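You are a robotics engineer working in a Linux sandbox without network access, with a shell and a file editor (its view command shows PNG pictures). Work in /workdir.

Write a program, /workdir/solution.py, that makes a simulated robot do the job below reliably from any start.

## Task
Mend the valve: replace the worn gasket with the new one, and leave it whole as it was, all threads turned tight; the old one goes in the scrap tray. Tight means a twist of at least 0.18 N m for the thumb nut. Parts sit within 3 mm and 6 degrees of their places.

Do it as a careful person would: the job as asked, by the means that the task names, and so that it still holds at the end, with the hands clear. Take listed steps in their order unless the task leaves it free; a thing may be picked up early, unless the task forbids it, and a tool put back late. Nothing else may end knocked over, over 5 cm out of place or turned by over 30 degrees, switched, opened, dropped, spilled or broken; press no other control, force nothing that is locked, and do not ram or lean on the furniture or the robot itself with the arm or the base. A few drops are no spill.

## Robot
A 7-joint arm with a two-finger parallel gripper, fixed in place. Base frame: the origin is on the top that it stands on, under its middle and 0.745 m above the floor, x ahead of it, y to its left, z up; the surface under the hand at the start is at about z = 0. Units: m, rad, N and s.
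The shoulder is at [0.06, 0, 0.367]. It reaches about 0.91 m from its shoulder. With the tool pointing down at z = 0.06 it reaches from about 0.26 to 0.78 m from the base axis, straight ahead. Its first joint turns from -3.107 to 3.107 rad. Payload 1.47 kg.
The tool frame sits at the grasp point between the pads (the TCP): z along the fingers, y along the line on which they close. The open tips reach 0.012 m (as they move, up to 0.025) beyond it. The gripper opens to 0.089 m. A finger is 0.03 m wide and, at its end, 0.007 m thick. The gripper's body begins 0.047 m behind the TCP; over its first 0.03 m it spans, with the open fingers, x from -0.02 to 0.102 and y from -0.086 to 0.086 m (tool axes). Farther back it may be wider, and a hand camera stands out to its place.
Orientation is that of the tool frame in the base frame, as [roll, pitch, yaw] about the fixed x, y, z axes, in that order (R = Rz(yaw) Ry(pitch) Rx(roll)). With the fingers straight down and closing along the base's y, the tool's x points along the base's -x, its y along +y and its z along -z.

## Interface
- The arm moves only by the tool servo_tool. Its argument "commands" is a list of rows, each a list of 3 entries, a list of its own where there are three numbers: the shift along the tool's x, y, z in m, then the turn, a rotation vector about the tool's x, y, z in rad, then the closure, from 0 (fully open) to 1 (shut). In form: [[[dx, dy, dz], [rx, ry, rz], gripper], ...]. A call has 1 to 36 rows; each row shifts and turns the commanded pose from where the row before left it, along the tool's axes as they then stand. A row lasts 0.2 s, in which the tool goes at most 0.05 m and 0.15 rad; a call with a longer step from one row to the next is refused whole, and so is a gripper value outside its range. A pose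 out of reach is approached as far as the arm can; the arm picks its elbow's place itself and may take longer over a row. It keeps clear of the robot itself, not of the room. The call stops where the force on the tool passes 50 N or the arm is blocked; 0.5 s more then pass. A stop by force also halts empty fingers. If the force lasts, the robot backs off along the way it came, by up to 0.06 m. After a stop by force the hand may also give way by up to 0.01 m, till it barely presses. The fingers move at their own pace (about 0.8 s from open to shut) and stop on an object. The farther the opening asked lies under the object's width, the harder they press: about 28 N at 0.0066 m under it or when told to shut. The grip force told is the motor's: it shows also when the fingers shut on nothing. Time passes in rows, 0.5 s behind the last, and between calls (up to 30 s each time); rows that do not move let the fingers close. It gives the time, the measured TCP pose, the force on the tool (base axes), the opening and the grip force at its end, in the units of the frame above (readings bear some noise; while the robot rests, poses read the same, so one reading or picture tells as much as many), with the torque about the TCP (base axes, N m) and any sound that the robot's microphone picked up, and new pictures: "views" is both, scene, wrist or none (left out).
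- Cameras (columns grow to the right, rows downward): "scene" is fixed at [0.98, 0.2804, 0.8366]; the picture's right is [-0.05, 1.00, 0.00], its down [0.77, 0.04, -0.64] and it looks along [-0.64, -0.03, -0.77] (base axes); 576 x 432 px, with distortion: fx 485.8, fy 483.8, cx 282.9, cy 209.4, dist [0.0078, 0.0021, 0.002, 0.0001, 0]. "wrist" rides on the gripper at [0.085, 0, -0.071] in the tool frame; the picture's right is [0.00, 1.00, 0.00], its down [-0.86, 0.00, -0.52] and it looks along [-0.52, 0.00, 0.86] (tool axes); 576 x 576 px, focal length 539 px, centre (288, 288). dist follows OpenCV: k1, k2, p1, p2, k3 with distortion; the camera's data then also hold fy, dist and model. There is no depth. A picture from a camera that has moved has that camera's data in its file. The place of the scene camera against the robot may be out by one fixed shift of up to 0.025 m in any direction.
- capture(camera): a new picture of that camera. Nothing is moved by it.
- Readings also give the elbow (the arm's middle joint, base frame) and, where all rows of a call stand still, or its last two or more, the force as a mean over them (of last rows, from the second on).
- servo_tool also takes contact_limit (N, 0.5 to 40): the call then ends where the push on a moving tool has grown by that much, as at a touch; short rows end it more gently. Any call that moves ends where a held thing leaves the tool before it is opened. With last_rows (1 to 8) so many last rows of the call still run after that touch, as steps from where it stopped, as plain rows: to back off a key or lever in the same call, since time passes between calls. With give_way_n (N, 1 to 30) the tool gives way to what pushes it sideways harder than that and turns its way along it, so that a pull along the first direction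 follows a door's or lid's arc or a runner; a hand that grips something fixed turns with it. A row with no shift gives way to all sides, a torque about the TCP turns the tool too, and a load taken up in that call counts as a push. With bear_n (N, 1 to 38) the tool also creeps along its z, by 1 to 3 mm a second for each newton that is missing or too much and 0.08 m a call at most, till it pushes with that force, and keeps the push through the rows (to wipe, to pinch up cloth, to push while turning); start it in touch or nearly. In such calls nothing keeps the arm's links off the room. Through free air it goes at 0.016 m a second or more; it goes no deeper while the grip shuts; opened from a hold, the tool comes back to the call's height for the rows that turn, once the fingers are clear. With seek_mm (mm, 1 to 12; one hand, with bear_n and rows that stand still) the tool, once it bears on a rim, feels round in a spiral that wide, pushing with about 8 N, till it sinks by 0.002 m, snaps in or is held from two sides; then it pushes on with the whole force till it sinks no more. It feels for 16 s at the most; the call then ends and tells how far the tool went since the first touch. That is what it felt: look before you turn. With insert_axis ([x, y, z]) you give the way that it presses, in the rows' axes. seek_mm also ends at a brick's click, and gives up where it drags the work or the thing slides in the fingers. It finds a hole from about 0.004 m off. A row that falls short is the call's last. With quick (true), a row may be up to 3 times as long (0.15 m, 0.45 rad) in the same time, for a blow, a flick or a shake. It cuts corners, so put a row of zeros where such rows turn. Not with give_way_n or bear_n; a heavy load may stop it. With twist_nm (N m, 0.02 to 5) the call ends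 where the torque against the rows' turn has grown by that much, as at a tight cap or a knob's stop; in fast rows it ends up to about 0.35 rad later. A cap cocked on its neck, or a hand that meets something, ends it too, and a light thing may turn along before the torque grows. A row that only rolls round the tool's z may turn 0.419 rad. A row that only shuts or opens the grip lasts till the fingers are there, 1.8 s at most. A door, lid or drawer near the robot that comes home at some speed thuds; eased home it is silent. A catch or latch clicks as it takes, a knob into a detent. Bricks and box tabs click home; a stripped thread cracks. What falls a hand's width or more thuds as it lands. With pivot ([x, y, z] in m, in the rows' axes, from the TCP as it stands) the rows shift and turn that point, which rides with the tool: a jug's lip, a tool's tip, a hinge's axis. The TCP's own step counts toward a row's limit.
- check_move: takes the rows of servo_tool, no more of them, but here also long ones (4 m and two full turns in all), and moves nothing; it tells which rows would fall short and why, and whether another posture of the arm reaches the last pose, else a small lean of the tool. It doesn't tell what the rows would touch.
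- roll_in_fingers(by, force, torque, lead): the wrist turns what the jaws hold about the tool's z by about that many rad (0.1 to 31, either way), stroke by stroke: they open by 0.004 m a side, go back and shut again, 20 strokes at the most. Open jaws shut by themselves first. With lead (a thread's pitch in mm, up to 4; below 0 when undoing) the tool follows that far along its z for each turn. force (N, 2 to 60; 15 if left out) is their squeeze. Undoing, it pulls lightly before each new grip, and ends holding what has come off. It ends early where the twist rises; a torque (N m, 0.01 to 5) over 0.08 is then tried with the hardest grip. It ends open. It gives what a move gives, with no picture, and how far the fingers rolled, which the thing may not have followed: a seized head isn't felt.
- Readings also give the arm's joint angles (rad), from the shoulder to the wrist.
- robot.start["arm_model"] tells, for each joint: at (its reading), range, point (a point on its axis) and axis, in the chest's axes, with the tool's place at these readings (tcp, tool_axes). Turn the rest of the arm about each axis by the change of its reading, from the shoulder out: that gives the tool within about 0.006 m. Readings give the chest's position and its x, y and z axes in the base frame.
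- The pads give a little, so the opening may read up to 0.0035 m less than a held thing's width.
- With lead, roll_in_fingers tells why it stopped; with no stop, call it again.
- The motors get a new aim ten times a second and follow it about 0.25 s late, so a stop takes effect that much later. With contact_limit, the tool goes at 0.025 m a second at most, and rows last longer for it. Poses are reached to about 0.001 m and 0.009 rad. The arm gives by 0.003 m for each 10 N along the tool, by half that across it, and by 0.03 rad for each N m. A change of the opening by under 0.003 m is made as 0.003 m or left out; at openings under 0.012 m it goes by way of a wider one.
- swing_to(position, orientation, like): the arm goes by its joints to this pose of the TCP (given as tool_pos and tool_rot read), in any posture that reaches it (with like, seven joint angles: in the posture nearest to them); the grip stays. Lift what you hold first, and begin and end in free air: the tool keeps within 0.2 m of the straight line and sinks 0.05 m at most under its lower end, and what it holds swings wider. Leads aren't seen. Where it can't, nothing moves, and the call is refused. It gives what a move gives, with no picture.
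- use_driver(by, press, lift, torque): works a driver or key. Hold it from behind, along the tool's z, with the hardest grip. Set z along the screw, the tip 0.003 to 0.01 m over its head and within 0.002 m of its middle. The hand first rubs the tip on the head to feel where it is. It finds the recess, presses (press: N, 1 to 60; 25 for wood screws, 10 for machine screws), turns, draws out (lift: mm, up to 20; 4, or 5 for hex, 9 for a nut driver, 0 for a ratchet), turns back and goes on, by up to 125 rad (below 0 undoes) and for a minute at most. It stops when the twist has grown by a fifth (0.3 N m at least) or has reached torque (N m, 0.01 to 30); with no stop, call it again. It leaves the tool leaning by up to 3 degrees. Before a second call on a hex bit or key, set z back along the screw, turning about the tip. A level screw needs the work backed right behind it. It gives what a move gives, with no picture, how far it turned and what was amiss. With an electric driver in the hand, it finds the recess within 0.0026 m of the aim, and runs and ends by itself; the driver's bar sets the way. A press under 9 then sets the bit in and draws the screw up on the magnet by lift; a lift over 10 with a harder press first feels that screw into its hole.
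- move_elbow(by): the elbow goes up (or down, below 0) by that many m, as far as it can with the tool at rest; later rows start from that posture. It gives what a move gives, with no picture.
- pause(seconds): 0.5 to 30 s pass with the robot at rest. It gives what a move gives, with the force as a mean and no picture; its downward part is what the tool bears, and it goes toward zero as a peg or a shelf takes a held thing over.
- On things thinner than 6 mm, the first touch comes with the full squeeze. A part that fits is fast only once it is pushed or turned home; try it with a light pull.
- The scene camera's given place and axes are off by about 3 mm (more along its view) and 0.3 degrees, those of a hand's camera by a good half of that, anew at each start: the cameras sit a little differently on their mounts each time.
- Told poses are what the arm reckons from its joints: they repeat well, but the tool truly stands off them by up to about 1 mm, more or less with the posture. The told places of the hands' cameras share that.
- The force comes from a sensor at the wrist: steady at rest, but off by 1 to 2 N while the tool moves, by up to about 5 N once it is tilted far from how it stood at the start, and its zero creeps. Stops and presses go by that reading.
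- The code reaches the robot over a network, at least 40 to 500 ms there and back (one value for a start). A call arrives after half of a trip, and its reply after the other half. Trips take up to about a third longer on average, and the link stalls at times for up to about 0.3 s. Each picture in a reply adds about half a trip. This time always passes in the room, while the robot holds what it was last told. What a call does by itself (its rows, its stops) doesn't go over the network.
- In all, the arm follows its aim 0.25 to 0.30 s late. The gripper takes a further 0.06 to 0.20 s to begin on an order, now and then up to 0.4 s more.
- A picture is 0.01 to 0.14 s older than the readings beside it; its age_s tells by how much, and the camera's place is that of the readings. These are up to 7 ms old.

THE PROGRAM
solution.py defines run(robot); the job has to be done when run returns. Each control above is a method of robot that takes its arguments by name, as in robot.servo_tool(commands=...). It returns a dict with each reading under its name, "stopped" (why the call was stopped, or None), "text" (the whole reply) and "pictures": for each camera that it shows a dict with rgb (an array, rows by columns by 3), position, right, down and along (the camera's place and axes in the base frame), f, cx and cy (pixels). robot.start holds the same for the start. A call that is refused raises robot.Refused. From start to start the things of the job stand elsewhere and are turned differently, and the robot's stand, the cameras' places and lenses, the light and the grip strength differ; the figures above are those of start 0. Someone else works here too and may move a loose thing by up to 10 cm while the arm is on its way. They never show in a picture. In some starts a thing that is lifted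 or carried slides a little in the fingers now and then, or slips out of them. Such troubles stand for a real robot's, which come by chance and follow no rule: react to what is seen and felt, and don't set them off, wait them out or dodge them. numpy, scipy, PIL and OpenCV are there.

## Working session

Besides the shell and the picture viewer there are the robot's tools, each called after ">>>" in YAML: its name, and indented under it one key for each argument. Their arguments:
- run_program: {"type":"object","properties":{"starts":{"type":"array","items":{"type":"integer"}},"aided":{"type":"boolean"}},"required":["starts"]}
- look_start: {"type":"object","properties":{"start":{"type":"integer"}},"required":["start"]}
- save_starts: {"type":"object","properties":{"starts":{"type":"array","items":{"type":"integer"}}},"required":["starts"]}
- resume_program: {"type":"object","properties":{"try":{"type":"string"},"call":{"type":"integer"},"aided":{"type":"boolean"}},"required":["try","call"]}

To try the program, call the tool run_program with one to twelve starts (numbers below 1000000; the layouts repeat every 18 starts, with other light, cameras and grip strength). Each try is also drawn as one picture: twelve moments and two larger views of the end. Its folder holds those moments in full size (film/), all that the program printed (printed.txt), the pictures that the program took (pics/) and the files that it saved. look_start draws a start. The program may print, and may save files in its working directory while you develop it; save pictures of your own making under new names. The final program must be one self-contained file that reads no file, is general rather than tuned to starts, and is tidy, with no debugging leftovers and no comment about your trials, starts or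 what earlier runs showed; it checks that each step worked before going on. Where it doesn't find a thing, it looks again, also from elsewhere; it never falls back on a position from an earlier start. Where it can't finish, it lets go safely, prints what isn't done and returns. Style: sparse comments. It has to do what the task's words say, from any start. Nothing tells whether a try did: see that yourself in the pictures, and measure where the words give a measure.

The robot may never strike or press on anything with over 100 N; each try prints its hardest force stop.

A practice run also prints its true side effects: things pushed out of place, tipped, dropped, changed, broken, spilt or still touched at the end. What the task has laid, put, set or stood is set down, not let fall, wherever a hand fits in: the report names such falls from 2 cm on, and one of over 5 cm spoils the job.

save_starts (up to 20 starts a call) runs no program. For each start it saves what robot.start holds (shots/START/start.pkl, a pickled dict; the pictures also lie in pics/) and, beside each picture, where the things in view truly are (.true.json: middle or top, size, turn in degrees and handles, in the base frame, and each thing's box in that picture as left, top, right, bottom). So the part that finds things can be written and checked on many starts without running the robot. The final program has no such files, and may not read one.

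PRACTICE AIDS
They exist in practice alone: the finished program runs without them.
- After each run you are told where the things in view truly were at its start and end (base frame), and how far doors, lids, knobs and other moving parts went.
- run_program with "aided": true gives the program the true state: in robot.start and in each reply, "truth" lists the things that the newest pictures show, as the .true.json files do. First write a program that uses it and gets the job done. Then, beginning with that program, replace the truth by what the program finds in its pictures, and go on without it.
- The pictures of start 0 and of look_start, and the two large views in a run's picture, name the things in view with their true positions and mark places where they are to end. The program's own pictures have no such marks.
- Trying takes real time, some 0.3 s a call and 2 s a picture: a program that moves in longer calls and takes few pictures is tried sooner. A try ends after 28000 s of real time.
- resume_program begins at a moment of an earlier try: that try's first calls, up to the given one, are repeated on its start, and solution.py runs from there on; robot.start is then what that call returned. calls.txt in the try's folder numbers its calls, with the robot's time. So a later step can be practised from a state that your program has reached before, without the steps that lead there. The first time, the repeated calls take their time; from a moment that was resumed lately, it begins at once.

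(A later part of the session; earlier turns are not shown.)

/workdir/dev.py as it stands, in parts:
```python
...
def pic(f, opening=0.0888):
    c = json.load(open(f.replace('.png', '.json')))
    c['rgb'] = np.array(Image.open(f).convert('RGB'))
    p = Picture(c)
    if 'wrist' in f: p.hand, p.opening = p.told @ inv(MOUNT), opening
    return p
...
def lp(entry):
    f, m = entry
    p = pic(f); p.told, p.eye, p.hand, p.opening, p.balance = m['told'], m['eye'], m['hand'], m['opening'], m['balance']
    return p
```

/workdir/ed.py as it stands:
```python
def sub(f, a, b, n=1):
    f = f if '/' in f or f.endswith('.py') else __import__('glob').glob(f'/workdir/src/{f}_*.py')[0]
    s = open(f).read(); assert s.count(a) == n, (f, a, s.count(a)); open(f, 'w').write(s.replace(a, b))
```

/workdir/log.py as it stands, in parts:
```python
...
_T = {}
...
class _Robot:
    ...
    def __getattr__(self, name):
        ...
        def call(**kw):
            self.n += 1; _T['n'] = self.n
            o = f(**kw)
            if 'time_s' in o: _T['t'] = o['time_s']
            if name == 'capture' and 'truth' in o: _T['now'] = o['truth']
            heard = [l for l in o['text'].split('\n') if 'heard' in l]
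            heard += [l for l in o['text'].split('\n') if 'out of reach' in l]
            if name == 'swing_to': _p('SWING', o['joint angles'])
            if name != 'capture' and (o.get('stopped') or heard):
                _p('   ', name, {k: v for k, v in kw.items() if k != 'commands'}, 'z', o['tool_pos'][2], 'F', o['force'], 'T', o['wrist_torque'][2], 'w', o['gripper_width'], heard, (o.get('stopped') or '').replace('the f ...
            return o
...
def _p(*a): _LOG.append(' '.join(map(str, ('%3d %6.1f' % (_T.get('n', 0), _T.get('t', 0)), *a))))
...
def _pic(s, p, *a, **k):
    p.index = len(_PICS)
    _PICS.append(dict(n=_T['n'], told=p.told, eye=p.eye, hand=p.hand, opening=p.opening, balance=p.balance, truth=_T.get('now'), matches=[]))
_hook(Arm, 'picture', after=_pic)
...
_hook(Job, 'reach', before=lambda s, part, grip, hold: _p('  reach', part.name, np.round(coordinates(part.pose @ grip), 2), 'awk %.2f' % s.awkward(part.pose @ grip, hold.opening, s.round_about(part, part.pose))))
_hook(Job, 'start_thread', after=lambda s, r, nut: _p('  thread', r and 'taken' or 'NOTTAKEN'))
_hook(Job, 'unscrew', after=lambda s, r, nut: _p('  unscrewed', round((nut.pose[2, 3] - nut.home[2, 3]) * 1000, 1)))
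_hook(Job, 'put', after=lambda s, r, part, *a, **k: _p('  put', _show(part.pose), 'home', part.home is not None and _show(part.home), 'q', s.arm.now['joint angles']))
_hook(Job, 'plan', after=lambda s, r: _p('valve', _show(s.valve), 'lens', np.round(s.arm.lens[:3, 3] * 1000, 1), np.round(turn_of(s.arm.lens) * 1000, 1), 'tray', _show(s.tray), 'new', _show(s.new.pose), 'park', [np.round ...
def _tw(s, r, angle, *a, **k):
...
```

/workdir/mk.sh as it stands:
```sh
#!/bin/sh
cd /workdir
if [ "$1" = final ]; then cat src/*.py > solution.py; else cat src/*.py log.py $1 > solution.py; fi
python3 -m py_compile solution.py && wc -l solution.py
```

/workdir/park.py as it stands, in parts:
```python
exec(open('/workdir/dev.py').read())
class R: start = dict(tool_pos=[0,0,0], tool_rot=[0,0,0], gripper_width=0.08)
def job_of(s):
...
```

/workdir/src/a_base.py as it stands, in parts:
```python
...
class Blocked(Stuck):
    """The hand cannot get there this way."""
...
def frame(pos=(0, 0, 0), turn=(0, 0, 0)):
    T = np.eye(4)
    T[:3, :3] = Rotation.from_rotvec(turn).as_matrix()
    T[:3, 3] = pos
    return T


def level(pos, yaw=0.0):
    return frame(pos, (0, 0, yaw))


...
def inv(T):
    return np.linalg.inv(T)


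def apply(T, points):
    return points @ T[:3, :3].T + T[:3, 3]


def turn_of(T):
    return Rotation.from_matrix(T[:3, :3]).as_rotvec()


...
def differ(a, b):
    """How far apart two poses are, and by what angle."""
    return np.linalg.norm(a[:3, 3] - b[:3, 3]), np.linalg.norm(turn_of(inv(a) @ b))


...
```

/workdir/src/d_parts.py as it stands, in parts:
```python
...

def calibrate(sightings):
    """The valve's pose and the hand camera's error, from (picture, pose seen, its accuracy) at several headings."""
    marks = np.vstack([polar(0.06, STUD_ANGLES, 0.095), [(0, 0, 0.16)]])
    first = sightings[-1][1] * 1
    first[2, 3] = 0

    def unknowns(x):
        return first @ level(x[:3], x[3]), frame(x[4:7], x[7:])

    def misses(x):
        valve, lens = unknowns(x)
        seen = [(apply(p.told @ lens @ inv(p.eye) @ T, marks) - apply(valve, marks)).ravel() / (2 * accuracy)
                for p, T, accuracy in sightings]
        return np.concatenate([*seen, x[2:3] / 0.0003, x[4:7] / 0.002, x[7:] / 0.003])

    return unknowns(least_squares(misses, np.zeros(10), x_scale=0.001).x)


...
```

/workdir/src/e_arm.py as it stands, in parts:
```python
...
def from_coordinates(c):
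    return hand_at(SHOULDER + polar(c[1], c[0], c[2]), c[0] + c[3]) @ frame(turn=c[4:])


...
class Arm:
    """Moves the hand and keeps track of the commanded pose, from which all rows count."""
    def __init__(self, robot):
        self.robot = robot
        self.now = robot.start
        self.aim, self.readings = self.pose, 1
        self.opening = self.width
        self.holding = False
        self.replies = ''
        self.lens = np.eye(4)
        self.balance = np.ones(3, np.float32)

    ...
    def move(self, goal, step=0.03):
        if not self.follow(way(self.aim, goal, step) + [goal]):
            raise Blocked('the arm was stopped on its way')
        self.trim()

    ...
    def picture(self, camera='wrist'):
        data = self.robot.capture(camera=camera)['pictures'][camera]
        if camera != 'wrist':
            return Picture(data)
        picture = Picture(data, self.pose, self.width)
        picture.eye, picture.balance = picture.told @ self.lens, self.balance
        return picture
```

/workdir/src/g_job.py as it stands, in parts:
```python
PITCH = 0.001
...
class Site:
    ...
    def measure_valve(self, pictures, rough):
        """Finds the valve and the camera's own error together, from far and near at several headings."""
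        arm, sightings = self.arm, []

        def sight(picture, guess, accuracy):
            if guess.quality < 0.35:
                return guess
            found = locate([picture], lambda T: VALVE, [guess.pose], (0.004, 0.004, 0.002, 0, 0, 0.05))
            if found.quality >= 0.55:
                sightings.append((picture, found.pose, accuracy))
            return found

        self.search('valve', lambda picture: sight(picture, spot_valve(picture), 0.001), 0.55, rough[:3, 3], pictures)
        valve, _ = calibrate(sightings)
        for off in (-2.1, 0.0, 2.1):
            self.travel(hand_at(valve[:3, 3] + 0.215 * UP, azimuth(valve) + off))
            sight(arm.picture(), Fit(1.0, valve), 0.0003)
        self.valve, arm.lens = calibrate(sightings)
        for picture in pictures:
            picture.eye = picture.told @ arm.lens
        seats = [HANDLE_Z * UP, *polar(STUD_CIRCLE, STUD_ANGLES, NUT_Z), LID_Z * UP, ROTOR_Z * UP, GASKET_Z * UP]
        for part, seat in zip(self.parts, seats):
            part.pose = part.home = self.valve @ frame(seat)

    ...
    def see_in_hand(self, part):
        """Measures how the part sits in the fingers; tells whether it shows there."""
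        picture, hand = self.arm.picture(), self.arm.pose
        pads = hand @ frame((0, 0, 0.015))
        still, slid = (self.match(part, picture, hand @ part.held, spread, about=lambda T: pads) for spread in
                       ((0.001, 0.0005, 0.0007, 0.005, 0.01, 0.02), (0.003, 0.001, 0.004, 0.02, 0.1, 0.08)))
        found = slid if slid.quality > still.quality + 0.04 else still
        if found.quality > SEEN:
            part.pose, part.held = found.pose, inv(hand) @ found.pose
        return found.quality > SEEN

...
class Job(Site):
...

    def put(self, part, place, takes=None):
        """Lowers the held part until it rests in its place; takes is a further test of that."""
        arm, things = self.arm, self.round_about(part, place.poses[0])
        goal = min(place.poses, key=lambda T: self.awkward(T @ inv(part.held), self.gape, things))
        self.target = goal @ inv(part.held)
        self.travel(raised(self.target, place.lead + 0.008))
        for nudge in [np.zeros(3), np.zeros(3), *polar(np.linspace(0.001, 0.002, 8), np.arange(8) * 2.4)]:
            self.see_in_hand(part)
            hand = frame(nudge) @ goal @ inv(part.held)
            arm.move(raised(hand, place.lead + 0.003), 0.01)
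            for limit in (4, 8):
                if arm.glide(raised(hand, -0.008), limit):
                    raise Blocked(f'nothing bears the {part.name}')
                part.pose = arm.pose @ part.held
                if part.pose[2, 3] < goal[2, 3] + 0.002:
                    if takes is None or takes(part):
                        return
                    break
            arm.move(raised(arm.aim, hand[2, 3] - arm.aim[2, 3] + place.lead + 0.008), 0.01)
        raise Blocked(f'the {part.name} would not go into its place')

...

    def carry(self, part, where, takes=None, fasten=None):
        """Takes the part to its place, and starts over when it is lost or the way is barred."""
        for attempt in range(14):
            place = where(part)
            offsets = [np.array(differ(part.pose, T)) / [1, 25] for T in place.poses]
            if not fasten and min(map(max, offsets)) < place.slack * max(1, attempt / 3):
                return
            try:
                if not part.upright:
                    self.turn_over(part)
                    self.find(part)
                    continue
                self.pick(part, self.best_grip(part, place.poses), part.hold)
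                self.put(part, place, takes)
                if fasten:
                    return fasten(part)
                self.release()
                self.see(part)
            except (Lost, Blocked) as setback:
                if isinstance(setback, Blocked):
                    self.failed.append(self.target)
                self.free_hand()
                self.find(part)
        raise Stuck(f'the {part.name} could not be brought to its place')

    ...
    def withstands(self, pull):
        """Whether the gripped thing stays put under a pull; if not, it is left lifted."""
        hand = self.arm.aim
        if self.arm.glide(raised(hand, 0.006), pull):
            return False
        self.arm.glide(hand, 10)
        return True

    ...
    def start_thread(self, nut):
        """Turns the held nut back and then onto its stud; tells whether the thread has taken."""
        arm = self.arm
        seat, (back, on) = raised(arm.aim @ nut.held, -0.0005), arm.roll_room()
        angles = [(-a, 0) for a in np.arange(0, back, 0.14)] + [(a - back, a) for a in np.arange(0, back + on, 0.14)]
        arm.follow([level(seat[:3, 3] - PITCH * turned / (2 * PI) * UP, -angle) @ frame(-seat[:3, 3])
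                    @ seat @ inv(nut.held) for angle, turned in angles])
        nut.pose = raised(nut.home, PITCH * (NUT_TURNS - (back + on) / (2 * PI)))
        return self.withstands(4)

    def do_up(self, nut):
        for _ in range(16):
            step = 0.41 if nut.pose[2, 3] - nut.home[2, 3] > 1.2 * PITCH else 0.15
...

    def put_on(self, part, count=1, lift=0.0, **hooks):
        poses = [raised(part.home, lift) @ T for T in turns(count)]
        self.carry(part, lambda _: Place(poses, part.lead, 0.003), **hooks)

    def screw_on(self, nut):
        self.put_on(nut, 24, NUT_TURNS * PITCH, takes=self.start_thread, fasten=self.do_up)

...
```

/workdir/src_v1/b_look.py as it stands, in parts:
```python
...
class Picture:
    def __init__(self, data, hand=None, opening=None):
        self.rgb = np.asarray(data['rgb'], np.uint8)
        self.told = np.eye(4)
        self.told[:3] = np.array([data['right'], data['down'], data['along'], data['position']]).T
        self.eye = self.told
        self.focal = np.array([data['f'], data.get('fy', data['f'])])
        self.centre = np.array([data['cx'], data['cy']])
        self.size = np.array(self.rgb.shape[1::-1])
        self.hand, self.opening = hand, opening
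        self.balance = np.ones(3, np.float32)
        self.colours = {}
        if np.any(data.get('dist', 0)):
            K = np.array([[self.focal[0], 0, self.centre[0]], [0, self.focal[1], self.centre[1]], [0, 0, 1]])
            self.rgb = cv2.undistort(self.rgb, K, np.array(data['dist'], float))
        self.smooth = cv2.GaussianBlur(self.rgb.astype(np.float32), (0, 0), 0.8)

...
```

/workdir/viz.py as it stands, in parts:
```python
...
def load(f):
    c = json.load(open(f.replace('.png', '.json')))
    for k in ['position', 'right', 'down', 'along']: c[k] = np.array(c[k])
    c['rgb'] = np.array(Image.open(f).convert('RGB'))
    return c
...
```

```bash
cd /workdir && cat > /tmp/e.py <<'EOF'
import sys; sys.path.append('/workdir')
from ed import sub
sub('log.py', """            o = f(**kw)
""", """            try:
                o = f(**kw)
            except self._r.Refused as e:
                self.n -= 1; _p('REFUSED', name, str(e)[:300]); raise
""")
# camera pose from the hand's
sub('b', """        self.told = np.eye(4)
        self.told[:3] = np.array([data['right'], data['down'], data['along'], data['position']]).T
        self.eye = self.told
""", """        self.eye = np.eye(4)
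        self.eye[:3] = np.array([data['right'], data['down'], data['along'], data['position']]).T
""")
sub('d', '''def calibrate(sightings):
    """The valve's pose and the hand camera's error, from (picture, pose seen, its accuracy) at several headings."""''',
'''def calibrate(sightings, mount):
    """The valve's pose and the camera's on the hand, from (picture, pose seen, its accuracy) at several headings."""''')
sub('d', "return first @ level(x[:3], x[3]), frame(x[4:7], x[7:])", "return first @ level(x[:3], x[3]), mount @ frame(x[4:7], x[7:])")
sub('d', "apply(p.told @ lens @ inv(p.eye) @ T, marks)", "apply(p.hand @ lens @ inv(p.eye) @ T, marks)")
sub('e', "        self.lens = np.eye(4)\n", "        self.mount = inv(self.pose) @ Picture(robot.start['pictures']['wrist']).eye\n")
sub('e', "picture.told @ self.lens, self.balance", "picture.hand @ self.mount, self.balance")
sub('g', "valve, _ = calibrate(sightings)", "valve, _ = calibrate(sightings, arm.mount)")
sub('g', "self.valve, arm.lens = calibrate(sightings)", "self.valve, arm.mount = calibrate(sightings, arm.mount)")
sub('g', "picture.eye = picture.told @ arm.lens", "picture.eye = picture.hand @ arm.mount")
sub('g', "still.quality + 0.04", "still.quality + 0.1")
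sub('log.py', "told=p.told, ", "")
sub('log.py', "np.round(s.arm.lens[:3, 3] * 1000, 1), np.round(turn_of(s.arm.lens) * 1000, 1)", "np.round(s.arm.mount[:3, 3] * 1000, 1)")
sub('dev.py', "    if 'wrist' in f: p.hand", "    p.told = p.eye\n    if 'wrist' in f: p.hand")
sub('dev.py', "p.told, p.eye, p.hand, p.opening, p.balance = m['told'], m['eye']", "p.eye, p.hand, p.opening, p.balance = m['eye']")
sub('park.py', "class R: start = dict(tool_pos=[0,0,0], tool_rot=[0,0,0], gripper_width=0.08)", "class R: start = pickle.load(open('/workdir/shots/0/start.pkl', 'rb'))")
EOF
python3 /tmp/e.py
cat > x.py <<'EOF'
def run(robot):
    robot = _Robot(robot); _T['robot'] = robot
    arm = Arm(robot)
    def q(): return np.round(arm.now['joint angles'], 2).tolist()
    rng = np.random.default_rng(1)
    seq = []
    for k in range(14):
        seq.append([rng.uniform(0.1, 0.6), rng.uniform(0.2, 0.4), 0.32, rng.uniform(-2.2, 2.2), 0, 0, 0])
        seq.append([rng.uniform(-0.2, 0.8), rng.uniform(0.4, 0.65), 0.3, rng.uniform(-1.5, 1.5), 0, 0, 0])
    for c in seq:
        try: arm.move(from_coordinates(np.array(c)))
        except Stuck as e: print('stuck', e)
        line_ = f"{np.round(c[:4], 2).tolist()} {q()} elbow z {arm.now['elbow'][2]}"
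        if abs(q()[2]) > 0.3:
            t, p = arm.now['time_s'], arm.pose
            try:
                arm.now = robot.move_elbow(by=0.1)
                line_ += f"\n    -> {q()} z {arm.now['elbow'][2]} dt {arm.now['time_s'] - t:.1f} d {np.round(differ(p, arm.pose), 4)} {arm.now['text'][:150]!r}"
            except robot.Refused as e: line_ += f'\n   refused {e}'
        print(line_)
EOF
./mk.sh x.py
```

```text
1569 solution.py
```

>>> run_program:
  starts: [8]
  aided: true

```text
start 8: the program ran to its end; ended at 124 s after 33 calls; force stops 0; side effects: none; picture: runs/037_start8/film.png
truly, at the start (base frame, m): new gasket middle [0.463, -0.026, 0.005], turned 171.0 degrees; valve lid middle [0.3, 0.099, 0.1], turned 0.0 degrees; thumb nut middle [0.3, 0.161, 0.095], turned 0.0 degrees; thumb nut middle [0.234, 0.047, 0.096], turned 0.0 degrees; thumb nut middle [0.366, 0.047, 0.096], turned 0.0 degrees; valve handle middle [0.3, 0.085, 0.145], turned 0.0 degrees; valve scrap top [0.665, 0.15, 0.004], turned 0.0 degrees; leaflet middle [0.421, 0.4, 0.133], turned -14.0 degrees
truly, at the end (base frame, m): new gasket middle [0.463, -0.026, 0.005], turned 171.0 degrees; valve lid middle [0.3, 0.099, 0.1], turned 0.0 degrees; thumb nut middle [0.3, 0.161, 0.095], turned 0.0 degrees; thumb nut middle [0.234, 0.047, 0.096], turned 0.0 degrees; thumb nut middle [0.366, 0.047, 0.096], turned 0.0 degrees; valve handle middle [0.3, 0.085, 0.145], turned 0.0 degrees; valve scrap top [0.665, 0.15, 0.004], turned 0.0 degrees; scrap tray middle [0.665, 0.15, 0.011], turned 0.0 degrees
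w z 0.6079
[0.08, 0.52, 0.3, 1.44] [0.4, 0.2, -0.35, 1.88, 0.08, 1.07, -1.5] elbow z 0.644
    -> [0.4, 0.2, -0.35, 1.88, 0.08, 1.06, -1.5] z 0.644 dt 1.1 d [0.0002 0.    ] 'time_s: 38.7\ntool_pos: [0.5796, 0.0426, 0.3001]\ntool_rot: [3.14, -0.005, 1.518]\nforce: [-0.2, 0.1, 0.1]\nwrist_torque: [-0.03, -0.04, 0.0]\ngripper_widt'
[0.58, 0.34, 0.32, 0.18] [0.64, -0.42, -0.05, 2.47, -0.02, 1.09, -0.17] elbow z 0.656
[0.08, 0.44, 0.3, 1.41] [0.52, -0.07, -0.43, 2.19, -0.04, 1.02, -1.38] elbow z 0.6631
    -> [0.52, -0.07, -0.43, 2.19, -0.04, 1.02, -1.38] z 0.6631 dt 1.0 d [0.0003 0.    ] 'time_s: 46.8\ntool_pos: [0.4987, 0.0336, 0.2999]\ntool_rot: [-3.138, 0.003, 1.485]\nforce: [0.2, 0.1, -0.2]\nwrist_torque: [-0.02, 0.02, 0.0]\ngripper_widt'
[0.36, 0.22, 0.32, 0.54] [0.46, -0.94, -0.08, 2.78, -0.07, 1.3, -0.47] elbow z 0.5821
[0.58, 0.55, 0.3, 1.25] [0.66, 0.3, -0.1, 1.74, 0.03, 1.1, -1.27] elbow z 0.6321
[0.12, 0.31, 0.32, -0.18] [0.35, -0.58, -0.2, 2.58, -0.12, 1.14, 0.29] elbow z 0.64
[-0.14, 0.56, 0.3, 1.06] [0.24, 0.35, -0.43, 1.7, 0.16, 1.12, -1.16] elbow z 0.6261
    -> [0.24, 0.35, -0.43, 1.7, 0.16, 1.12, -1.16] z 0.6261 dt 1.0 d [0.0003 0.    ] 'time_s: 63.9\ntool_pos: [0.6152, -0.0765, 0.3002]\ntool_rot: [3.138, 0.002, 0.918]\nforce: [-0.1, 0.0, -0.1]\nwrist_torque: [0.0, -0.02, 0.0]\ngripper_widt'
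[0.4, 0.25, 0.32, 1.5] [0.6, -0.81, -0.17, 2.71, -0.13, 1.24, -1.37] elbow z 0.6059
[0.31, 0.53, 0.3, 0.76] [0.49, 0.22, -0.2, 1.85, 0.05, 1.08, -0.79] elbow z 0.641
[0.17, 0.36, 0.32, 0.81] [0.46, -0.36, -0.26, 2.41, -0.1, 1.08, -0.72] elbow z 0.6589
[0.59, 0.45, 0.3, 0.91] [0.67, -0.04, -0.08, 2.17, -0.0, 1.02, -0.91] elbow z 0.6618
[0.2, 0.22, 0.32, 1.56] [0.5, -1.0, -0.24, 2.79, -0.21, 1.34, -1.34] elbow z 0.568
[0.66, 0.62, 0.3, -0.08] [0.69, 0.53, -0.03, 1.39, 0.02, 1.22, 0.08] elbow z 0.5929
[0.24, 0.2, 0.32, 0.64] [0.46, -1.06, -0.17, 2.82, -0.15, 1.38, -0.48] elbow z 0.5559
[0.52, 0.61, 0.3, -0.65] [0.54, 0.49, -0.02, 1.46, 0.01, 1.19, 0.65] elbow z 0.601
[0.21, 0.33, 0.32, 1.34] [0.4, -0.49, -0.18, 2.52, -0.09, 1.11, -1.26] elbow z 0.649
[0.76, 0.44, 0.3, -0.05] [0.51, -0.08, 0.25, 2.2, 0.02, 1.02, 0.04] elbow z 0.6627
[0.55, 0.28, 0.32, 0.39] [0.48, -0.66, 0.06, 2.64, 0.04, 1.16, -0.43] elbow z 0.631
[-0.18, 0.57, 0.3, 1.26] [0.08, 0.36, -0.3, 1.67, 0.12, 1.13, -1.34] elbow z 0.623
[0.51, 0.38, 0.32, 0.71] [0.53, -0.3, -0.01, 2.37, -0.0, 1.07, -0.7] elbow z 0.662
[0.05, 0.59, 0.3, -0.86] [0.24, 0.45, -0.25, 1.54, 0.12, 1.18, 0.8] elbow z 0.609
```

```bash
cd /workdir && head -c 2600 runs/037_start8/printed.txt | cut -c1-140
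```

```text
[0.36, 0.39, 0.32, -1.57] [0.08, -0.26, 0.26, 2.32, 0.07, 1.08, 1.5] elbow z 0.663
[0.75, 0.48, 0.3, -0.23] [0.34, 0.06, 0.42, 2.06, -0.03, 1.03, 0.26] elbow z 0.6569
    -> [0.34, 0.06, 0.42, 2.06, -0.03, 1.03, 0.26] z 0.6569 dt 1.1 d [0.0002 0.    ] 'time_s: 15.5\ntool_pos: [0.4102, 0.3255, 0.3003]\ntool
[0.51, 0.28, 0.32, 0.22] [0.32, -0.68, 0.17, 2.64, 0.12, 1.17, -0.33] elbow z 0.6271
[-0.17, 0.59, 0.3, 0.11] [-0.1, 0.42, -0.09, 1.56, 0.04, 1.16, -0.14] elbow z 0.6129
[0.26, 0.36, 0.32, -0.87] [0.16, -0.38, 0.1, 2.44, 0.04, 1.08, 0.83] elbow z 0.6591
[0.25, 0.43, 0.3, -0.29] [0.21, -0.09, 0.04, 2.22, 0.01, 1.01, 0.28] elbow z 0.6632
[0.2, 0.25, 0.32, 1.1] [0.4, -0.8, -0.17, 2.7, -0.13, 1.24, -0.98] elbow z 0.6079
[0.08, 0.52, 0.3, 1.44] [0.4, 0.2, -0.35, 1.88, 0.08, 1.07, -1.5] elbow z 0.644
    -> [0.4, 0.2, -0.35, 1.88, 0.08, 1.06, -1.5] z 0.644 dt 1.1 d [0.0002 0.    ] 'time_s: 38.7\ntool_pos: [0.5796, 0.0426, 0.3001]\ntool_ro
[0.58, 0.34, 0.32, 0.18] [0.64, -0.42, -0.05, 2.47, -0.02, 1.09, -0.17] elbow z 0.656
[0.08, 0.44, 0.3, 1.41] [0.52, -0.07, -0.43, 2.19, -0.04, 1.02, -1.38] elbow z 0.6631
    -> [0.52, -0.07, -0.43, 2.19, -0.04, 1.02, -1.38] z 0.6631 dt 1.0 d [0.0003 0.    ] 'time_s: 46.8\ntool_pos: [0.4987, 0.0336, 0.2999]\nt
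[0.36, 0.22, 0.32, 0.54] [0.46, -0.94, -0.08, 2.78, -0.07, 1.3, -0.47] elbow z 0.5821
[0.58, 0.55, 0.3, 1.25] [0.66, 0.3, -0.1, 1.74, 0.03, 1.1, -1.27] elbow z 0.6321
[0.12, 0.31, 0.32, -0.18] [0.35, -0.58, -0.2, 2.58, -0.12, 1.14, 0.29] elbow z 0.64
[-0.14, 0.56, 0.3, 1.06] [0.24, 0.35, -0.43, 1.7, 0.16, 1.12, -1.16] elbow z 0.6261
    -> [0.24, 0.35, -0.43, 1.7, 0.16, 1.12, -1.16] z 0.6261 dt 1.0 d [0.0003 0.    ] 'time_s: 63.9\ntool_pos: [0.6152, -0.0765, 0.3002]\ntoo
[0.4, 0.25, 0.32, 1.5] [0.6, -0.81, -0.17, 2.71, -0.13, 1.24, -1.37] elbow z 0.6059
[0.31, 0.53, 0.3, 0.76] [0.49, 0.22, -0.2, 1.85, 0.05, 1.08, -0.79] elbow z 0.641
[0.17, 0.36, 0.32, 0.81] [0.46, -0.36, -0.26, 2.41, -0.1, 1.08, -0.72] elbow z 0.6589
[0.59, 0.45, 0.3, 0.91] [0.67, -0.04, -0.08, 2.17, -0.0, 1.02, -0.91] elbow z 0.6618
[0.2, 0.22, 0.32, 1.56] [0.5, -1.0, -0.24, 2.79, -0.21, 1.34, -1.34] elbow z 0.568
[0.66, 0.62, 0.3, -0.08] [0.69, 0.
```

```bash
cd /workdir && cat > /tmp/e.py <<'EOF'
import sys; sys.path.append('/workdir')
from ed import sub
sub('g', '''    def put(self, part, place, takes=None):
        """Lowers the held part until it rests in its place; takes is a further test of that."""''', '''    def put(self, part, place):
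        """Lowers the held part until it rests in its place."""''')
sub('g', '''                    if takes is None or takes(part):
                        return
                    break
''', '''                    return
''')
sub('g', "def carry(self, part, where, takes=None, fasten=None):", "def carry(self, part, where, fasten=None):")
sub('g', "self.put(part, place, takes)", "self.put(part, place)")
sub('g', '''        """Turns the held nut back and then onto its stud; tells whether the thread has taken."""''', '''        """Turns the held nut back and then onto its stud, and tries it with a light pull."""''')
sub('g', '''        return self.withstands(4)

    def do_up(self, nut):
''', '''        if not self.withstands(4):
            raise Blocked('the thread did not take')

    def do_up(self, nut):
        self.start_thread(nut)
''')
sub('g', '''    def put_on(self, part, count=1, lift=0.0, **hooks):''', '''    def put_on(self, part, count=1, lift=0.0, fasten=None):''')
sub('g', "part.lead, 0.003), **hooks)", "part.lead, 0.003), fasten)")
sub('g', "NUT_TURNS * PITCH, takes=self.start_thread, fasten=self.do_up)", "NUT_TURNS * PITCH, self.do_up)")
sub('log.py', "_p('  thread', r and 'taken' or 'NOTTAKEN')", "_p('  thread taken')")
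sub('log.py', "'NOTTAKEN'", "'REFUSED'")
EOF
python3 /tmp/e.py; ./mk.sh
```

```text
1549 solution.py
```

>>> run_program:
  starts: [40,46,47,48,49,50,51,52,53,54]
  aided: true

```text
start 40: the program ran to its end; ended at 996 s after 449 calls; force stops 0; side effects: none; picture: runs/038_start40/film.png
truly, at the start (base frame, m): new gasket middle [0.459, 0.361, 0.005], turned 85.0 degrees; valve rotor middle [0.258, 0.308, 0.106], turned 45.0 degrees; valve lid middle [0.248, 0.317, 0.1], turned 45.0 degrees; thumb nut middle [0.204, 0.361, 0.095], turned 45.0 degrees; thumb nut middle [0.238, 0.234, 0.096], turned 45.0 degrees; thumb nut middle [0.332, 0.327, 0.096], turned 45.0 degrees; valve handle middle [0.258, 0.308, 0.145], turned 45.0 degrees; valve scrap top [0.47, 0.612, 0.004], turned 45.0 degrees; leaflet middle [0.108, 0.6, 0.133], turned 48.0 degrees
truly, at the end (base frame, m): valve lid middle [0.248, 0.317, 0.1], turned 46.0 degrees; thumb nut middle [0.204, 0.361, 0.096], turned -116.0 degrees; thumb nut middle [0.238, 0.234, 0.096], turned 140.0 degrees; thumb nut middle [0.332, 0.327, 0.096], turned 68.0 degrees; valve handle middle [0.258, 0.308, 0.145], turned 45.0 degrees; worn gasket middle [0.47, 0.613, 0.009], turned 148.0 degrees; valve scrap top [0.471, 0.612, 0.004], turned 45.0 degrees; leaflet middle [0.108, 0.6, 0.133], turned 48.0 degrees
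449  996.0 END cpu 47 {'FIND': 1, 'UNTWIST': 1, 'CRAMPED': 1}

start 46: the program ran to its end; ended at 1138 s after 458 calls; force stops 0; side effects: none; picture: runs/038_start46/film.png
truly, at the start (base frame, m): new gasket middle [0.493, 0.435, 0.005], turned -135.0 degrees; valve lid middle [0.284, 0.353, 0.1], turned 45.0 degrees; thumb nut middle [0.24, 0.397, 0.095], turned 45.0 degrees; thumb nut middle [0.274, 0.269, 0.096], turned 45.0 degrees; thumb nut middle [0.367, 0.363, 0.096], turned 45.0 degrees; valve handle middle [0.294, 0.343, 0.145], turned 45.0 degrees; valve scrap top [0.506, 0.647, 0.004], turned 45.0 degrees
truly, at the end (base frame, m): valve lid middle [0.284, 0.353, 0.1], turned 45.0 degrees; thumb nut middle [0.24, 0.397, 0.096], turned 162.0 degrees; thumb nut middle [0.274, 0.269, 0.096], turned 79.0 degrees; thumb nut middle [0.367, 0.363, 0.096], turned 113.0 degrees; valve handle middle [0.294, 0.343, 0.145], turned 45.0 degrees; worn gasket middle [0.504, 0.646, 0.009], turned 148.0 degrees; valve scrap top [0.506, 0.647, 0.004], turned 45.0 degrees; leaflet middle [0.139, 0.608, 0.133], turned 46.0 degrees
457 1137.9 END cpu 24 {'UNTWIST': 6, 'REFUSED': 1}

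start 47: the program ran to its end; ended at 1040 s after 448 calls; force stops 0; side effects: none; picture: runs/038_start47/film.png
truly, at the start (base frame, m): new gasket middle [0.699, -0.102, 0.005], turned 40.0 degrees; valve lid middle [0.5, -0.101, 0.1], turned 0.0 degrees; thumb nut middle [0.5, -0.039, 0.095], turned 0.0 degrees; thumb nut middle [0.434, -0.153, 0.096], turned 0.0 degrees; thumb nut middle [0.566, -0.153, 0.096], turned 0.0 degrees; valve handle middle [0.5, -0.115, 0.145], turned 0.0 degrees; valve scrap top [0.865, -0.05, 0.004], turned 0.0 degrees; leaflet middle [0.399, 0.108, 0.133], turned -2.0 degrees
truly, at the end (base frame, m): valve lid middle [0.501, -0.101, 0.1], turned 0.0 degrees; thumb nut middle [0.5, -0.039, 0.096], turned -165.0 degrees; thumb nut middle [0.434, -0.153, 0.096], turned 47.0 degrees; thumb nut middle [0.566, -0.153, 0.096], turned 86.0 degrees; valve handle middle [0.5, -0.115, 0.145], turned 0.0 degrees; worn gasket middle [0.865, -0.049, 0.009], turned 80.0 degrees; valve scrap top [0.866, -0.05, 0.004], turned 0.0 degrees
446 1039.7 END cpu 24 {'UNTWIST': 4, 'REFUSED': 2}

start 48: the program ran to its end; ended at 4055 s after 1649 calls; force stops 12, the hardest at 110 N; side effects: none; picture: runs/038_start48/film.png
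truly, at the start (base frame, m): new gasket middle [0.362, 0.405, 0.005], turned 87.0 degrees; valve lid middle [0.213, 0.353, 0.1], turned 45.0 degrees; thumb nut middle [0.169, 0.397, 0.095], turned 45.0 degrees; thumb nut middle [0.203, 0.269, 0.096], turned 45.0 degrees; thumb nut middle [0.296, 0.363, 0.096], turned 45.0 degrees; valve handle middle [0.223, 0.343, 0.145], turned 45.0 degrees; valve scrap top [0.435, 0.647, 0.004], turned 45.0 degrees
truly, at the end (base frame, m): valve lid middle [0.213, 0.353, 0.1], turned 45.0 degrees; thumb nut middle [0.169, 0.397, 0.096], turned 179.0 degrees; thumb nut middle [0.203, 0.269, 0.096], turned 129.0 degrees; thumb nut middle [0.296, 0.363, 0.096], turned -157.0 degrees; valve handle middle [0.223, 0.343, 0.145], turned 45.0 degrees; worn gasket middle [0.468, 0.682, 0.009], turned 148.0 degrees; valve scrap top [0.468, 0.682, 0.004], turned 45.0 degrees; leaflet middle [0.0, 0.493, 0.133], turned 48.0 degrees
1639 4055.0 END cpu 923 {'FIND': 24, 'UNTWIST': 23, 'BLOCKED': 23, 'CRAMPED': 29, 'slipped': 2, 'TURNOVER': 4, 'REFUSED': 6}

start 49: the program ran to its end; ended at 2927 s after 1148 calls; force stops 0; side effects: none; picture: runs/038_start49/film.png
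truly, at the start (base frame, m): new gasket middle [0.419, 0.452, 0.005], turned 143.0 degrees; valve lid middle [0.248, 0.388, 0.1], turned 45.0 degrees; thumb nut middle [0.204, 0.432, 0.095], turned 45.0 degrees; thumb nut middle [0.238, 0.305, 0.096], turned 45.0 degrees; thumb nut middle [0.332, 0.398, 0.096], turned 45.0 degrees; valve handle middle [0.258, 0.378, 0.145], turned 45.0 degrees; valve scrap top [0.47, 0.682, 0.004], turned 45.0 degrees
truly, at the end (base frame, m): new gasket middle [0.416, 0.549, 0.005], turned 140.0 degrees; valve rotor middle [0.248, 0.208, 0.043], turned 38.0 degrees; valve spring middle [0.248, 0.209, 0.021], turned 38.0 degrees; thrust washer middle [0.248, 0.209, 0.034], turned 38.0 degrees; valve lid middle [0.063, 0.316, 0.02], turned 160.0 degrees; thumb nut middle [0.418, 0.349, 0.01], turned 14.0 degrees; thumb nut middle [0.349, 0.249, 0.01], turned 51.0 degrees; thumb nut middle [0.479, 0.378, 0.01], turned -26.0 degrees; valve handle middle [0.528, 0.488, 0.018], turned 40.0 degrees; worn gasket middle [0.47, 0.684, 0.009], turned 148.0 degrees; valve scrap top [0.471, 0.683, 0.004], turned 45.0 degrees
Stopped: the new gasket is nowhere to be seen. Not done: fit the new gasket, put the rotor back, put the lid back, do up nut 1, do up nut 2, do up nut 3, press the handle on, check the result.
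1147 2926.5 END cpu 588 {'FIND': 3, 'UNTWIST': 54, 'BLOCKED': 1, 'CRAMPED': 101, 'REFUSED': 1}

start 50: the program ran to its end; ended at 994 s after 428 calls; force stops 0; side effects: none; picture: runs/038_start50/film.png
truly, at the start (base frame, m): new gasket middle [0.35, 0.426, 0.005], turned 151.0 degrees; valve lid middle [0.213, 0.282, 0.1], turned 45.0 degrees; thumb nut middle [0.169, 0.326, 0.095], turned 45.0 degrees; thumb nut middle [0.203, 0.199, 0.096], turned 45.0 degrees; thumb nut middle [0.296, 0.292, 0.096], turned 45.0 degrees; valve handle middle [0.223, 0.272, 0.145], turned 45.0 degrees; valve scrap top [0.435, 0.576, 0.004], turned 45.0 degrees
truly, at the end (base frame, m): valve lid middle [0.213, 0.281, 0.1], turned 45.0 degrees; thumb nut middle [0.169, 0.326, 0.096], turned -10.0 degrees; thumb nut middle [0.203, 0.199, 0.096], turned 52.0 degrees; thumb nut middle [0.296, 0.292, 0.096], turned 73.0 degrees; valve handle middle [0.223, 0.272, 0.145], turned 45.0 degrees; worn gasket middle [0.436, 0.576, 0.009], turned 142.0 degrees; valve scrap top [0.435, 0.576, 0.004], turned 45.0 degrees; leaflet middle [0.026, 0.416, 0.133], turned 36.0 degrees; scrap tray middle [0.435, 0.576, 0.011], turned 45.0 degrees
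428  994.1 END cpu 24 {'UNTWIST': 1}

start 51: the program ran to its end; ended at 1048 s after 437 calls; force stops 0; side effects: none; picture: runs/038_start51/film.png
truly, at the start (base frame, m): new gasket middle [0.687, -0.006, 0.005], turned -159.0 degrees; valve rotor middle [0.5, 0.085, 0.106], turned 0.0 degrees; valve lid middle [0.5, 0.099, 0.1], turned 0.0 degrees; thumb nut middle [0.5, 0.161, 0.095], turned 0.0 degrees; thumb nut middle [0.434, 0.047, 0.096], turned 0.0 degrees; thumb nut middle [0.566, 0.047, 0.096], turned 0.0 degrees; valve handle middle [0.5, 0.085, 0.145], turned 0.0 degrees; valve scrap top [0.865, 0.15, 0.004], turned 0.0 degrees
truly, at the end (base frame, m): valve rotor middle [0.5, 0.086, 0.106], turned -1.0 degrees; valve lid middle [0.5, 0.099, 0.1], turned 0.0 degrees; thumb nut middle [0.5, 0.161, 0.096], turned 48.0 degrees; thumb nut middle [0.434, 0.047, 0.096], turned -14.0 degrees; thumb nut middle [0.566, 0.047, 0.096], turned -157.0 degrees; valve handle middle [0.5, 0.086, 0.145], turned 0.0 degrees; worn gasket middle [0.865, 0.151, 0.009], turned 100.0 degrees; valve scrap top [0.866, 0.15, 0.004], turned 0.0 degrees
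437 1048.0 END cpu 25 {'UNTWIST': 1}

start 52: the program ran to its end; ended at 1107 s after 445 calls; force stops 0; side effects: none; picture: runs/038_start52/film.png
truly, at the start (base frame, m): new gasket middle [0.377, 0.343, 0.005], turned -36.0 degrees; valve lid middle [0.178, 0.317, 0.1], turned 45.0 degrees; thumb nut middle [0.134, 0.361, 0.095], turned 45.0 degrees; thumb nut middle [0.168, 0.234, 0.096], turned 45.0 degrees; thumb nut middle [0.261, 0.327, 0.096], turned 45.0 degrees; valve handle middle [0.187, 0.308, 0.145], turned 45.0 degrees; valve scrap top [0.4, 0.612, 0.004], turned 45.0 degrees
truly, at the end (base frame, m): valve lid middle [0.178, 0.317, 0.1], turned 45.0 degrees; thumb nut middle [0.134, 0.361, 0.096], turned 3.0 degrees; thumb nut middle [0.168, 0.234, 0.096], turned 116.0 degrees; thumb nut middle [0.261, 0.327, 0.096], turned 58.0 degrees; valve handle middle [0.188, 0.307, 0.145], turned 45.0 degrees; worn gasket middle [0.402, 0.615, 0.009], turned 142.0 degrees; valve scrap top [0.4, 0.612, 0.004], turned 45.0 degrees; leaflet middle [-0.014, 0.456, 0.133], turned 36.0 degrees
443 1107.3 END cpu 26 {'FIND': 1, 'slipped': 1}

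start 53: the program ran to its end; ended at 1088 s after 491 calls; force stops 0; side effects: none; picture: runs/038_start53/film.png
truly, at the start (base frame, m): new gasket middle [0.294, 0.215, 0.005], turned -46.0 degrees; valve lid middle [0.178, 0.317, 0.1], turned 45.0 degrees; thumb nut middle [0.134, 0.361, 0.095], turned 45.0 degrees; thumb nut middle [0.168, 0.234, 0.096], turned 45.0 degrees; thumb nut middle [0.261, 0.327, 0.096], turned 45.0 degrees; valve handle middle [0.187, 0.308, 0.145], turned 45.0 degrees; valve scrap top [0.4, 0.612, 0.004], turned 45.0 degrees; leaflet middle [-0.03, 0.428, 0.133], turned 43.0 degrees
truly, at the end (base frame, m): valve lid middle [0.178, 0.317, 0.1], turned 45.0 degrees; thumb nut middle [0.134, 0.361, 0.096], turned 62.0 degrees; thumb nut middle [0.168, 0.234, 0.096], turned 78.0 degrees; thumb nut middle [0.261, 0.327, 0.096], turned 72.0 degrees; valve handle middle [0.188, 0.308, 0.145], turned 45.0 degrees; worn gasket middle [0.397, 0.612, 0.009], turned 148.0 degrees; valve scrap top [0.4, 0.612, 0.004], turned 45.0 degrees; leaflet middle [-0.03, 0.428, 0.133], turned 43.0 degrees
488 1087.9 END cpu 47 {'FIND': 2, 'UNTWIST': 2, 'CRAMPED': 3, 'slipped': 1, 'REFUSED': 1}

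start 54: the program ran to its end; ended at 969 s after 429 calls; force stops 0; side effects: none; picture: runs/038_start54/film.png
truly, at the start (base frame, m): new gasket middle [0.493, 0.31, 0.005], turned -9.0 degrees; valve rotor middle [0.329, 0.308, 0.106], turned 45.0 degrees; valve lid middle [0.319, 0.317, 0.1], turned 45.0 degrees; thumb nut middle [0.275, 0.361, 0.095], turned 45.0 degrees; thumb nut middle [0.309, 0.234, 0.096], turned 45.0 degrees; thumb nut middle [0.402, 0.327, 0.096], turned 45.0 degrees; valve handle middle [0.329, 0.308, 0.145], turned 45.0 degrees; valve scrap top [0.627, 0.421, 0.004], turned -52.0 degrees; leaflet middle [0.194, 0.542, 0.133], turned 30.0 degrees
truly, at the end (base frame, m): valve lid middle [0.319, 0.318, 0.1], turned 45.0 degrees; thumb nut middle [0.275, 0.361, 0.096], turned -119.0 degrees; thumb nut middle [0.309, 0.234, 0.096], turned 132.0 degrees; thumb nut middle [0.402, 0.327, 0.096], turned 137.0 degrees; valve handle middle [0.329, 0.308, 0.145], turned 45.0 degrees; worn gasket middle [0.626, 0.425, 0.009], turned 136.0 degrees; valve scrap top [0.627, 0.421, 0.004], turned -52.0 degrees; leaflet middle [0.194, 0.542, 0.133], turned 30.0 degrees
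429  969.3 END cpu 24 {}
```

```bash
cd /workdir; grep -n -E "CARRY|FIND|RAISE|TURNOVER|turned|found|force on|REFUSED" runs/038_start48/log.txt | cut -c1-250 | head -70
```

```text
11: 24   55.2 CARRY handle
23: 42   95.9 CARRY thumb nut
35: 80  201.9 CARRY thumb nut
47:119  315.2 CARRY thumb nut
56:153  424.1 RAISE LOST a part slipped out of the fingers
59:155  428.6 FIND thumb nut
69:170  459.1   found #30 [0.36, 0.0] [287.4, 259.1, 19.8] [-2.4, 3.0, -156.0] lean 176 | true [0.287, 0.258, 0.01] yaw -5.0 tilt 180 err [0.1, 0.5, 0.4] dyaw 0.0
70:170  459.1 TURNOVER thumb nut
79:191  525.7   turned [325.7, 210.6, 19.7] [18.6, 48.7, 121.2] lean 114 hand [0.66 0.34 0.04 1.08 0.   0.96 0.  ]
80:191  525.7 FIND thumb nut
88:201  545.5   found #37 [0.64] [321.5, 200.7, 12.6] [19.3, 53.9, 113.8] lean 87 | true [0.321, 0.211, 0.012] yaw -175.0 tilt 90 err [-0.1, -0.9, 1.0] dyaw 0.0
89:201  545.5 TURNOVER thumb nut
96:215  575.5   turned [324.6, 216.2, 4.9] [12.0, 33.7, 119.5] lean 39 hand [0.67 0.34 0.04 1.08 0.   1.02 0.  ]
97:215  575.5 FIND thumb nut
105:225  595.4   found #44 [1.0] [324.0, 216.1, 6.2] [15.4, 42.0, 119.4] lean 51 | true [0.323, 0.224, 0.011] yaw -156.0 tilt 52 err [-0.2, -0.5, 1.2] dyaw 0.0
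106:225  595.4 TURNOVER thumb nut
113:239  627.1   turned [324.2, 219.4, 1.7] [4.9, 13.8, 120.2] lean 15 hand [0.68 0.34 0.03 1.06 0.   0.96 0.  ]
114:239  627.1 FIND thumb nut
122:249  646.7   found #51 [0.98] [323.2, 217.7, 0.0] [0.0, -0.0, 120.2] lean 0 | true [0.323, 0.218, 0.01] yaw -147.0 tilt 0 err [0.2, -0.3, -0.5] dyaw 0.0
123:249  646.7 CARRY lid
130:260  669.7 RAISE CRAMPED a pose is out of reach
133:261  671.0 RAISE CRAMPED a pose is out of reach
134:263  674.3 REFUSED swing_to it found no way there; nothing moved
136:263  677.9 RAISE CRAMPED a pose is out of reach
138:264  679.0 RAISE CRAMPED a pose is out of reach
140:267  683.1 REFUSED swing_to it found no way there; nothing moved
142:267  686.2 RAISE CRAMPED a pose is out of reach
144:269  693.5 RAISE CRAMPED a pose is out of reach
147:270  695.6 RAISE CRAMPED a pose is out of reach
148:272  698.3 REFUSED swing_to it found no way there; nothing moved
150:272  701.2 RAISE CRAMPED a pose is out of reach
152:273  703.4 RAISE CRAMPED a pose is out of reach
154:276  706.9 REFUSED swing_to it found no way there; nothing moved
156:276  709.6 RAISE CRAMPED a pose is out of reach
158:280  724.9 FIND lid
160:281  727.5 RAISE CRAMPED a pose is out of reach
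163:283  730.8 RAISE CRAMPED a pose is out of reach
173:295  759.6   found #58 [0.19, 0.24] [330.0, 419.9, 38.8] [-13.7, 24.2, 3.9] lean 29 | true [0.336, 0.438, 0.053] yaw 0.0 tilt 29 err [2.1, 1.2, 3.3] dyaw 3.9
187:321  824.7     servo_tool {} z 0.064 F [-0.5, -1.3, 0.9] T 0.04 w 0.0468 [] stopped in row 4: the force on the tool passed its limit at 94 N (the readings are from af
188:321  824.7 RAISE BLOCKED the arm was stopped on its way
190:324  833.5 RAISE LOST a part slipped out of the fingers
193:326  838.1 FIND lid
202:336  865.0   found #70 [0.21, 0.2] [240.3, 496.9, 5.2] [4.8, 0.8, 141.2] lean 5 | true [0.232, 0.487, 0.027] yaw 141.0 tilt 5 err [0.3, 0.5, -1.9] dyaw 0.2
210:350  908.5     servo_tool {} z 0.0833 F [1.7, 1.2, 1.5] T 0.08 w 0.048 [] stopped in row 3: the force on the tool passed its limit at 51 N (the readings are from af
211:350  908.5 RAISE BLOCKED the arm was stopped on its way
214:355  918.5     servo_tool {} z 0.0799 F [-0.2, 1.1, 0.6] T -0.01 w 0.048 [] stopped in row 4: the force on the tool passed its limit at 50 N (the readings are from af
215:355  918.5 RAISE BLOCKED the arm was stopped on its way
247:408  997.4 RAISE BLOCKED the lid would not go into its place
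269:445 1054.7 RAISE CRAMPED a pose is out of reach
271:448 1059.6 FIND lid
273:449 1061.6 RAISE CRAMPED a pose is out of reach
276:450 1062.9 RAISE CRAMPED a pose is out of reach
285:462 1087.2   found #96 [0.74] [318.6, 613.5, 17.6] [-11.4, 5.1, -175.9] lean 13 | true [0.317, 0.596, 0.034] yaw -176.0 tilt 13 err [1.1, -0.5, 3.1] dyaw 0.1
291:474 1131.0     servo_tool {} z 0.0935 F [0.2, -0.4, 1.9] T 0.01 w 0.0456 [] stopped in row 8: the force on the tool passed its limit at 70 N (the readings are from af
292:474 1131.0 RAISE BLOCKED the arm was stopped on its way
293:477 1140.6     servo_tool {} z 0.0893 F [0.2, -0.1, -1.3] T -0.02 w 0.046 [] stopped in row 8: the force on the tool passed its limit at 69 N (the readings are from af
294:477 1140.6 RAISE BLOCKED the arm was stopped on its way
298:482 1151.4 RAISE CRAMPED a pose is out of reach
299:485 1159.4     servo_tool {} z 0.0945 F [1.7, 0.1, -0.1] T -0.05 w 0.0456 [] stopped in row 8: the force on the tool passed its limit at 59 N (the readings are from af
300:485 1159.4 RAISE BLOCKED the arm was stopped on its way
302:488 1164.0 FIND lid
369:548 1496.0   found #124 [0.28, 0.25, 0.25, 0.25, 0.29, 0.0, 0.38, 0.25, 0.28, 0.22, 0.21, 0.24] [332.5, 357.4, 56.0] [44.1, -12.0, 129.8] lean 53 | true [0.342, 0.358, 0.079] yaw 124.0 tilt 53 err [-6.6, -1.8, -11.0] dyaw 5.8
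370:548 1496.0 TURNOVER lid
378:563 1548.3   turned [257.0, 209.6, 47.4] [20.2, 0.9, -130.5] lean 21 hand [ 0.6   0.29  0.07  1.85 -0.    0.18  0.  ]
379:563 1548.3 FIND lid
388:574 1576.6   found #131 [0.19, 0.23] [268.9, 194.2, 12.3] [10.8, 2.5, -128.0] lean 11 | true [0.276, 0.188, 0.035] yaw -128.0 tilt 11 err [0.4, -0.8, -3.0] dyaw -0.0
394:586 1623.6     servo_tool {} z 0.095 F [-0.9, 0.2, -1.5] T 0.02 w 0.046 [] stopped in row 7: the force on the tool passed its limit at 95 N (the readings are from af
395:586 1623.6 RAISE BLOCKED the arm was stopped on its way
400:597 1653.6     servo_tool {'contact_limit': 4} z 0.0665 F [-0.2, -0.5, 1.9] T -0.05 w 0.0476 [] stopped in row 3: the force on the tool passed its limit at 53 N (the readings are from af
403:601 1659.1     servo_tool {} z 0.0661 F [-1.4, 1.2, 1.4] T 0.01 w 0.048 [] stopped in row 4: the force on the tool passed its limit at 58 N (the readings are from af
```

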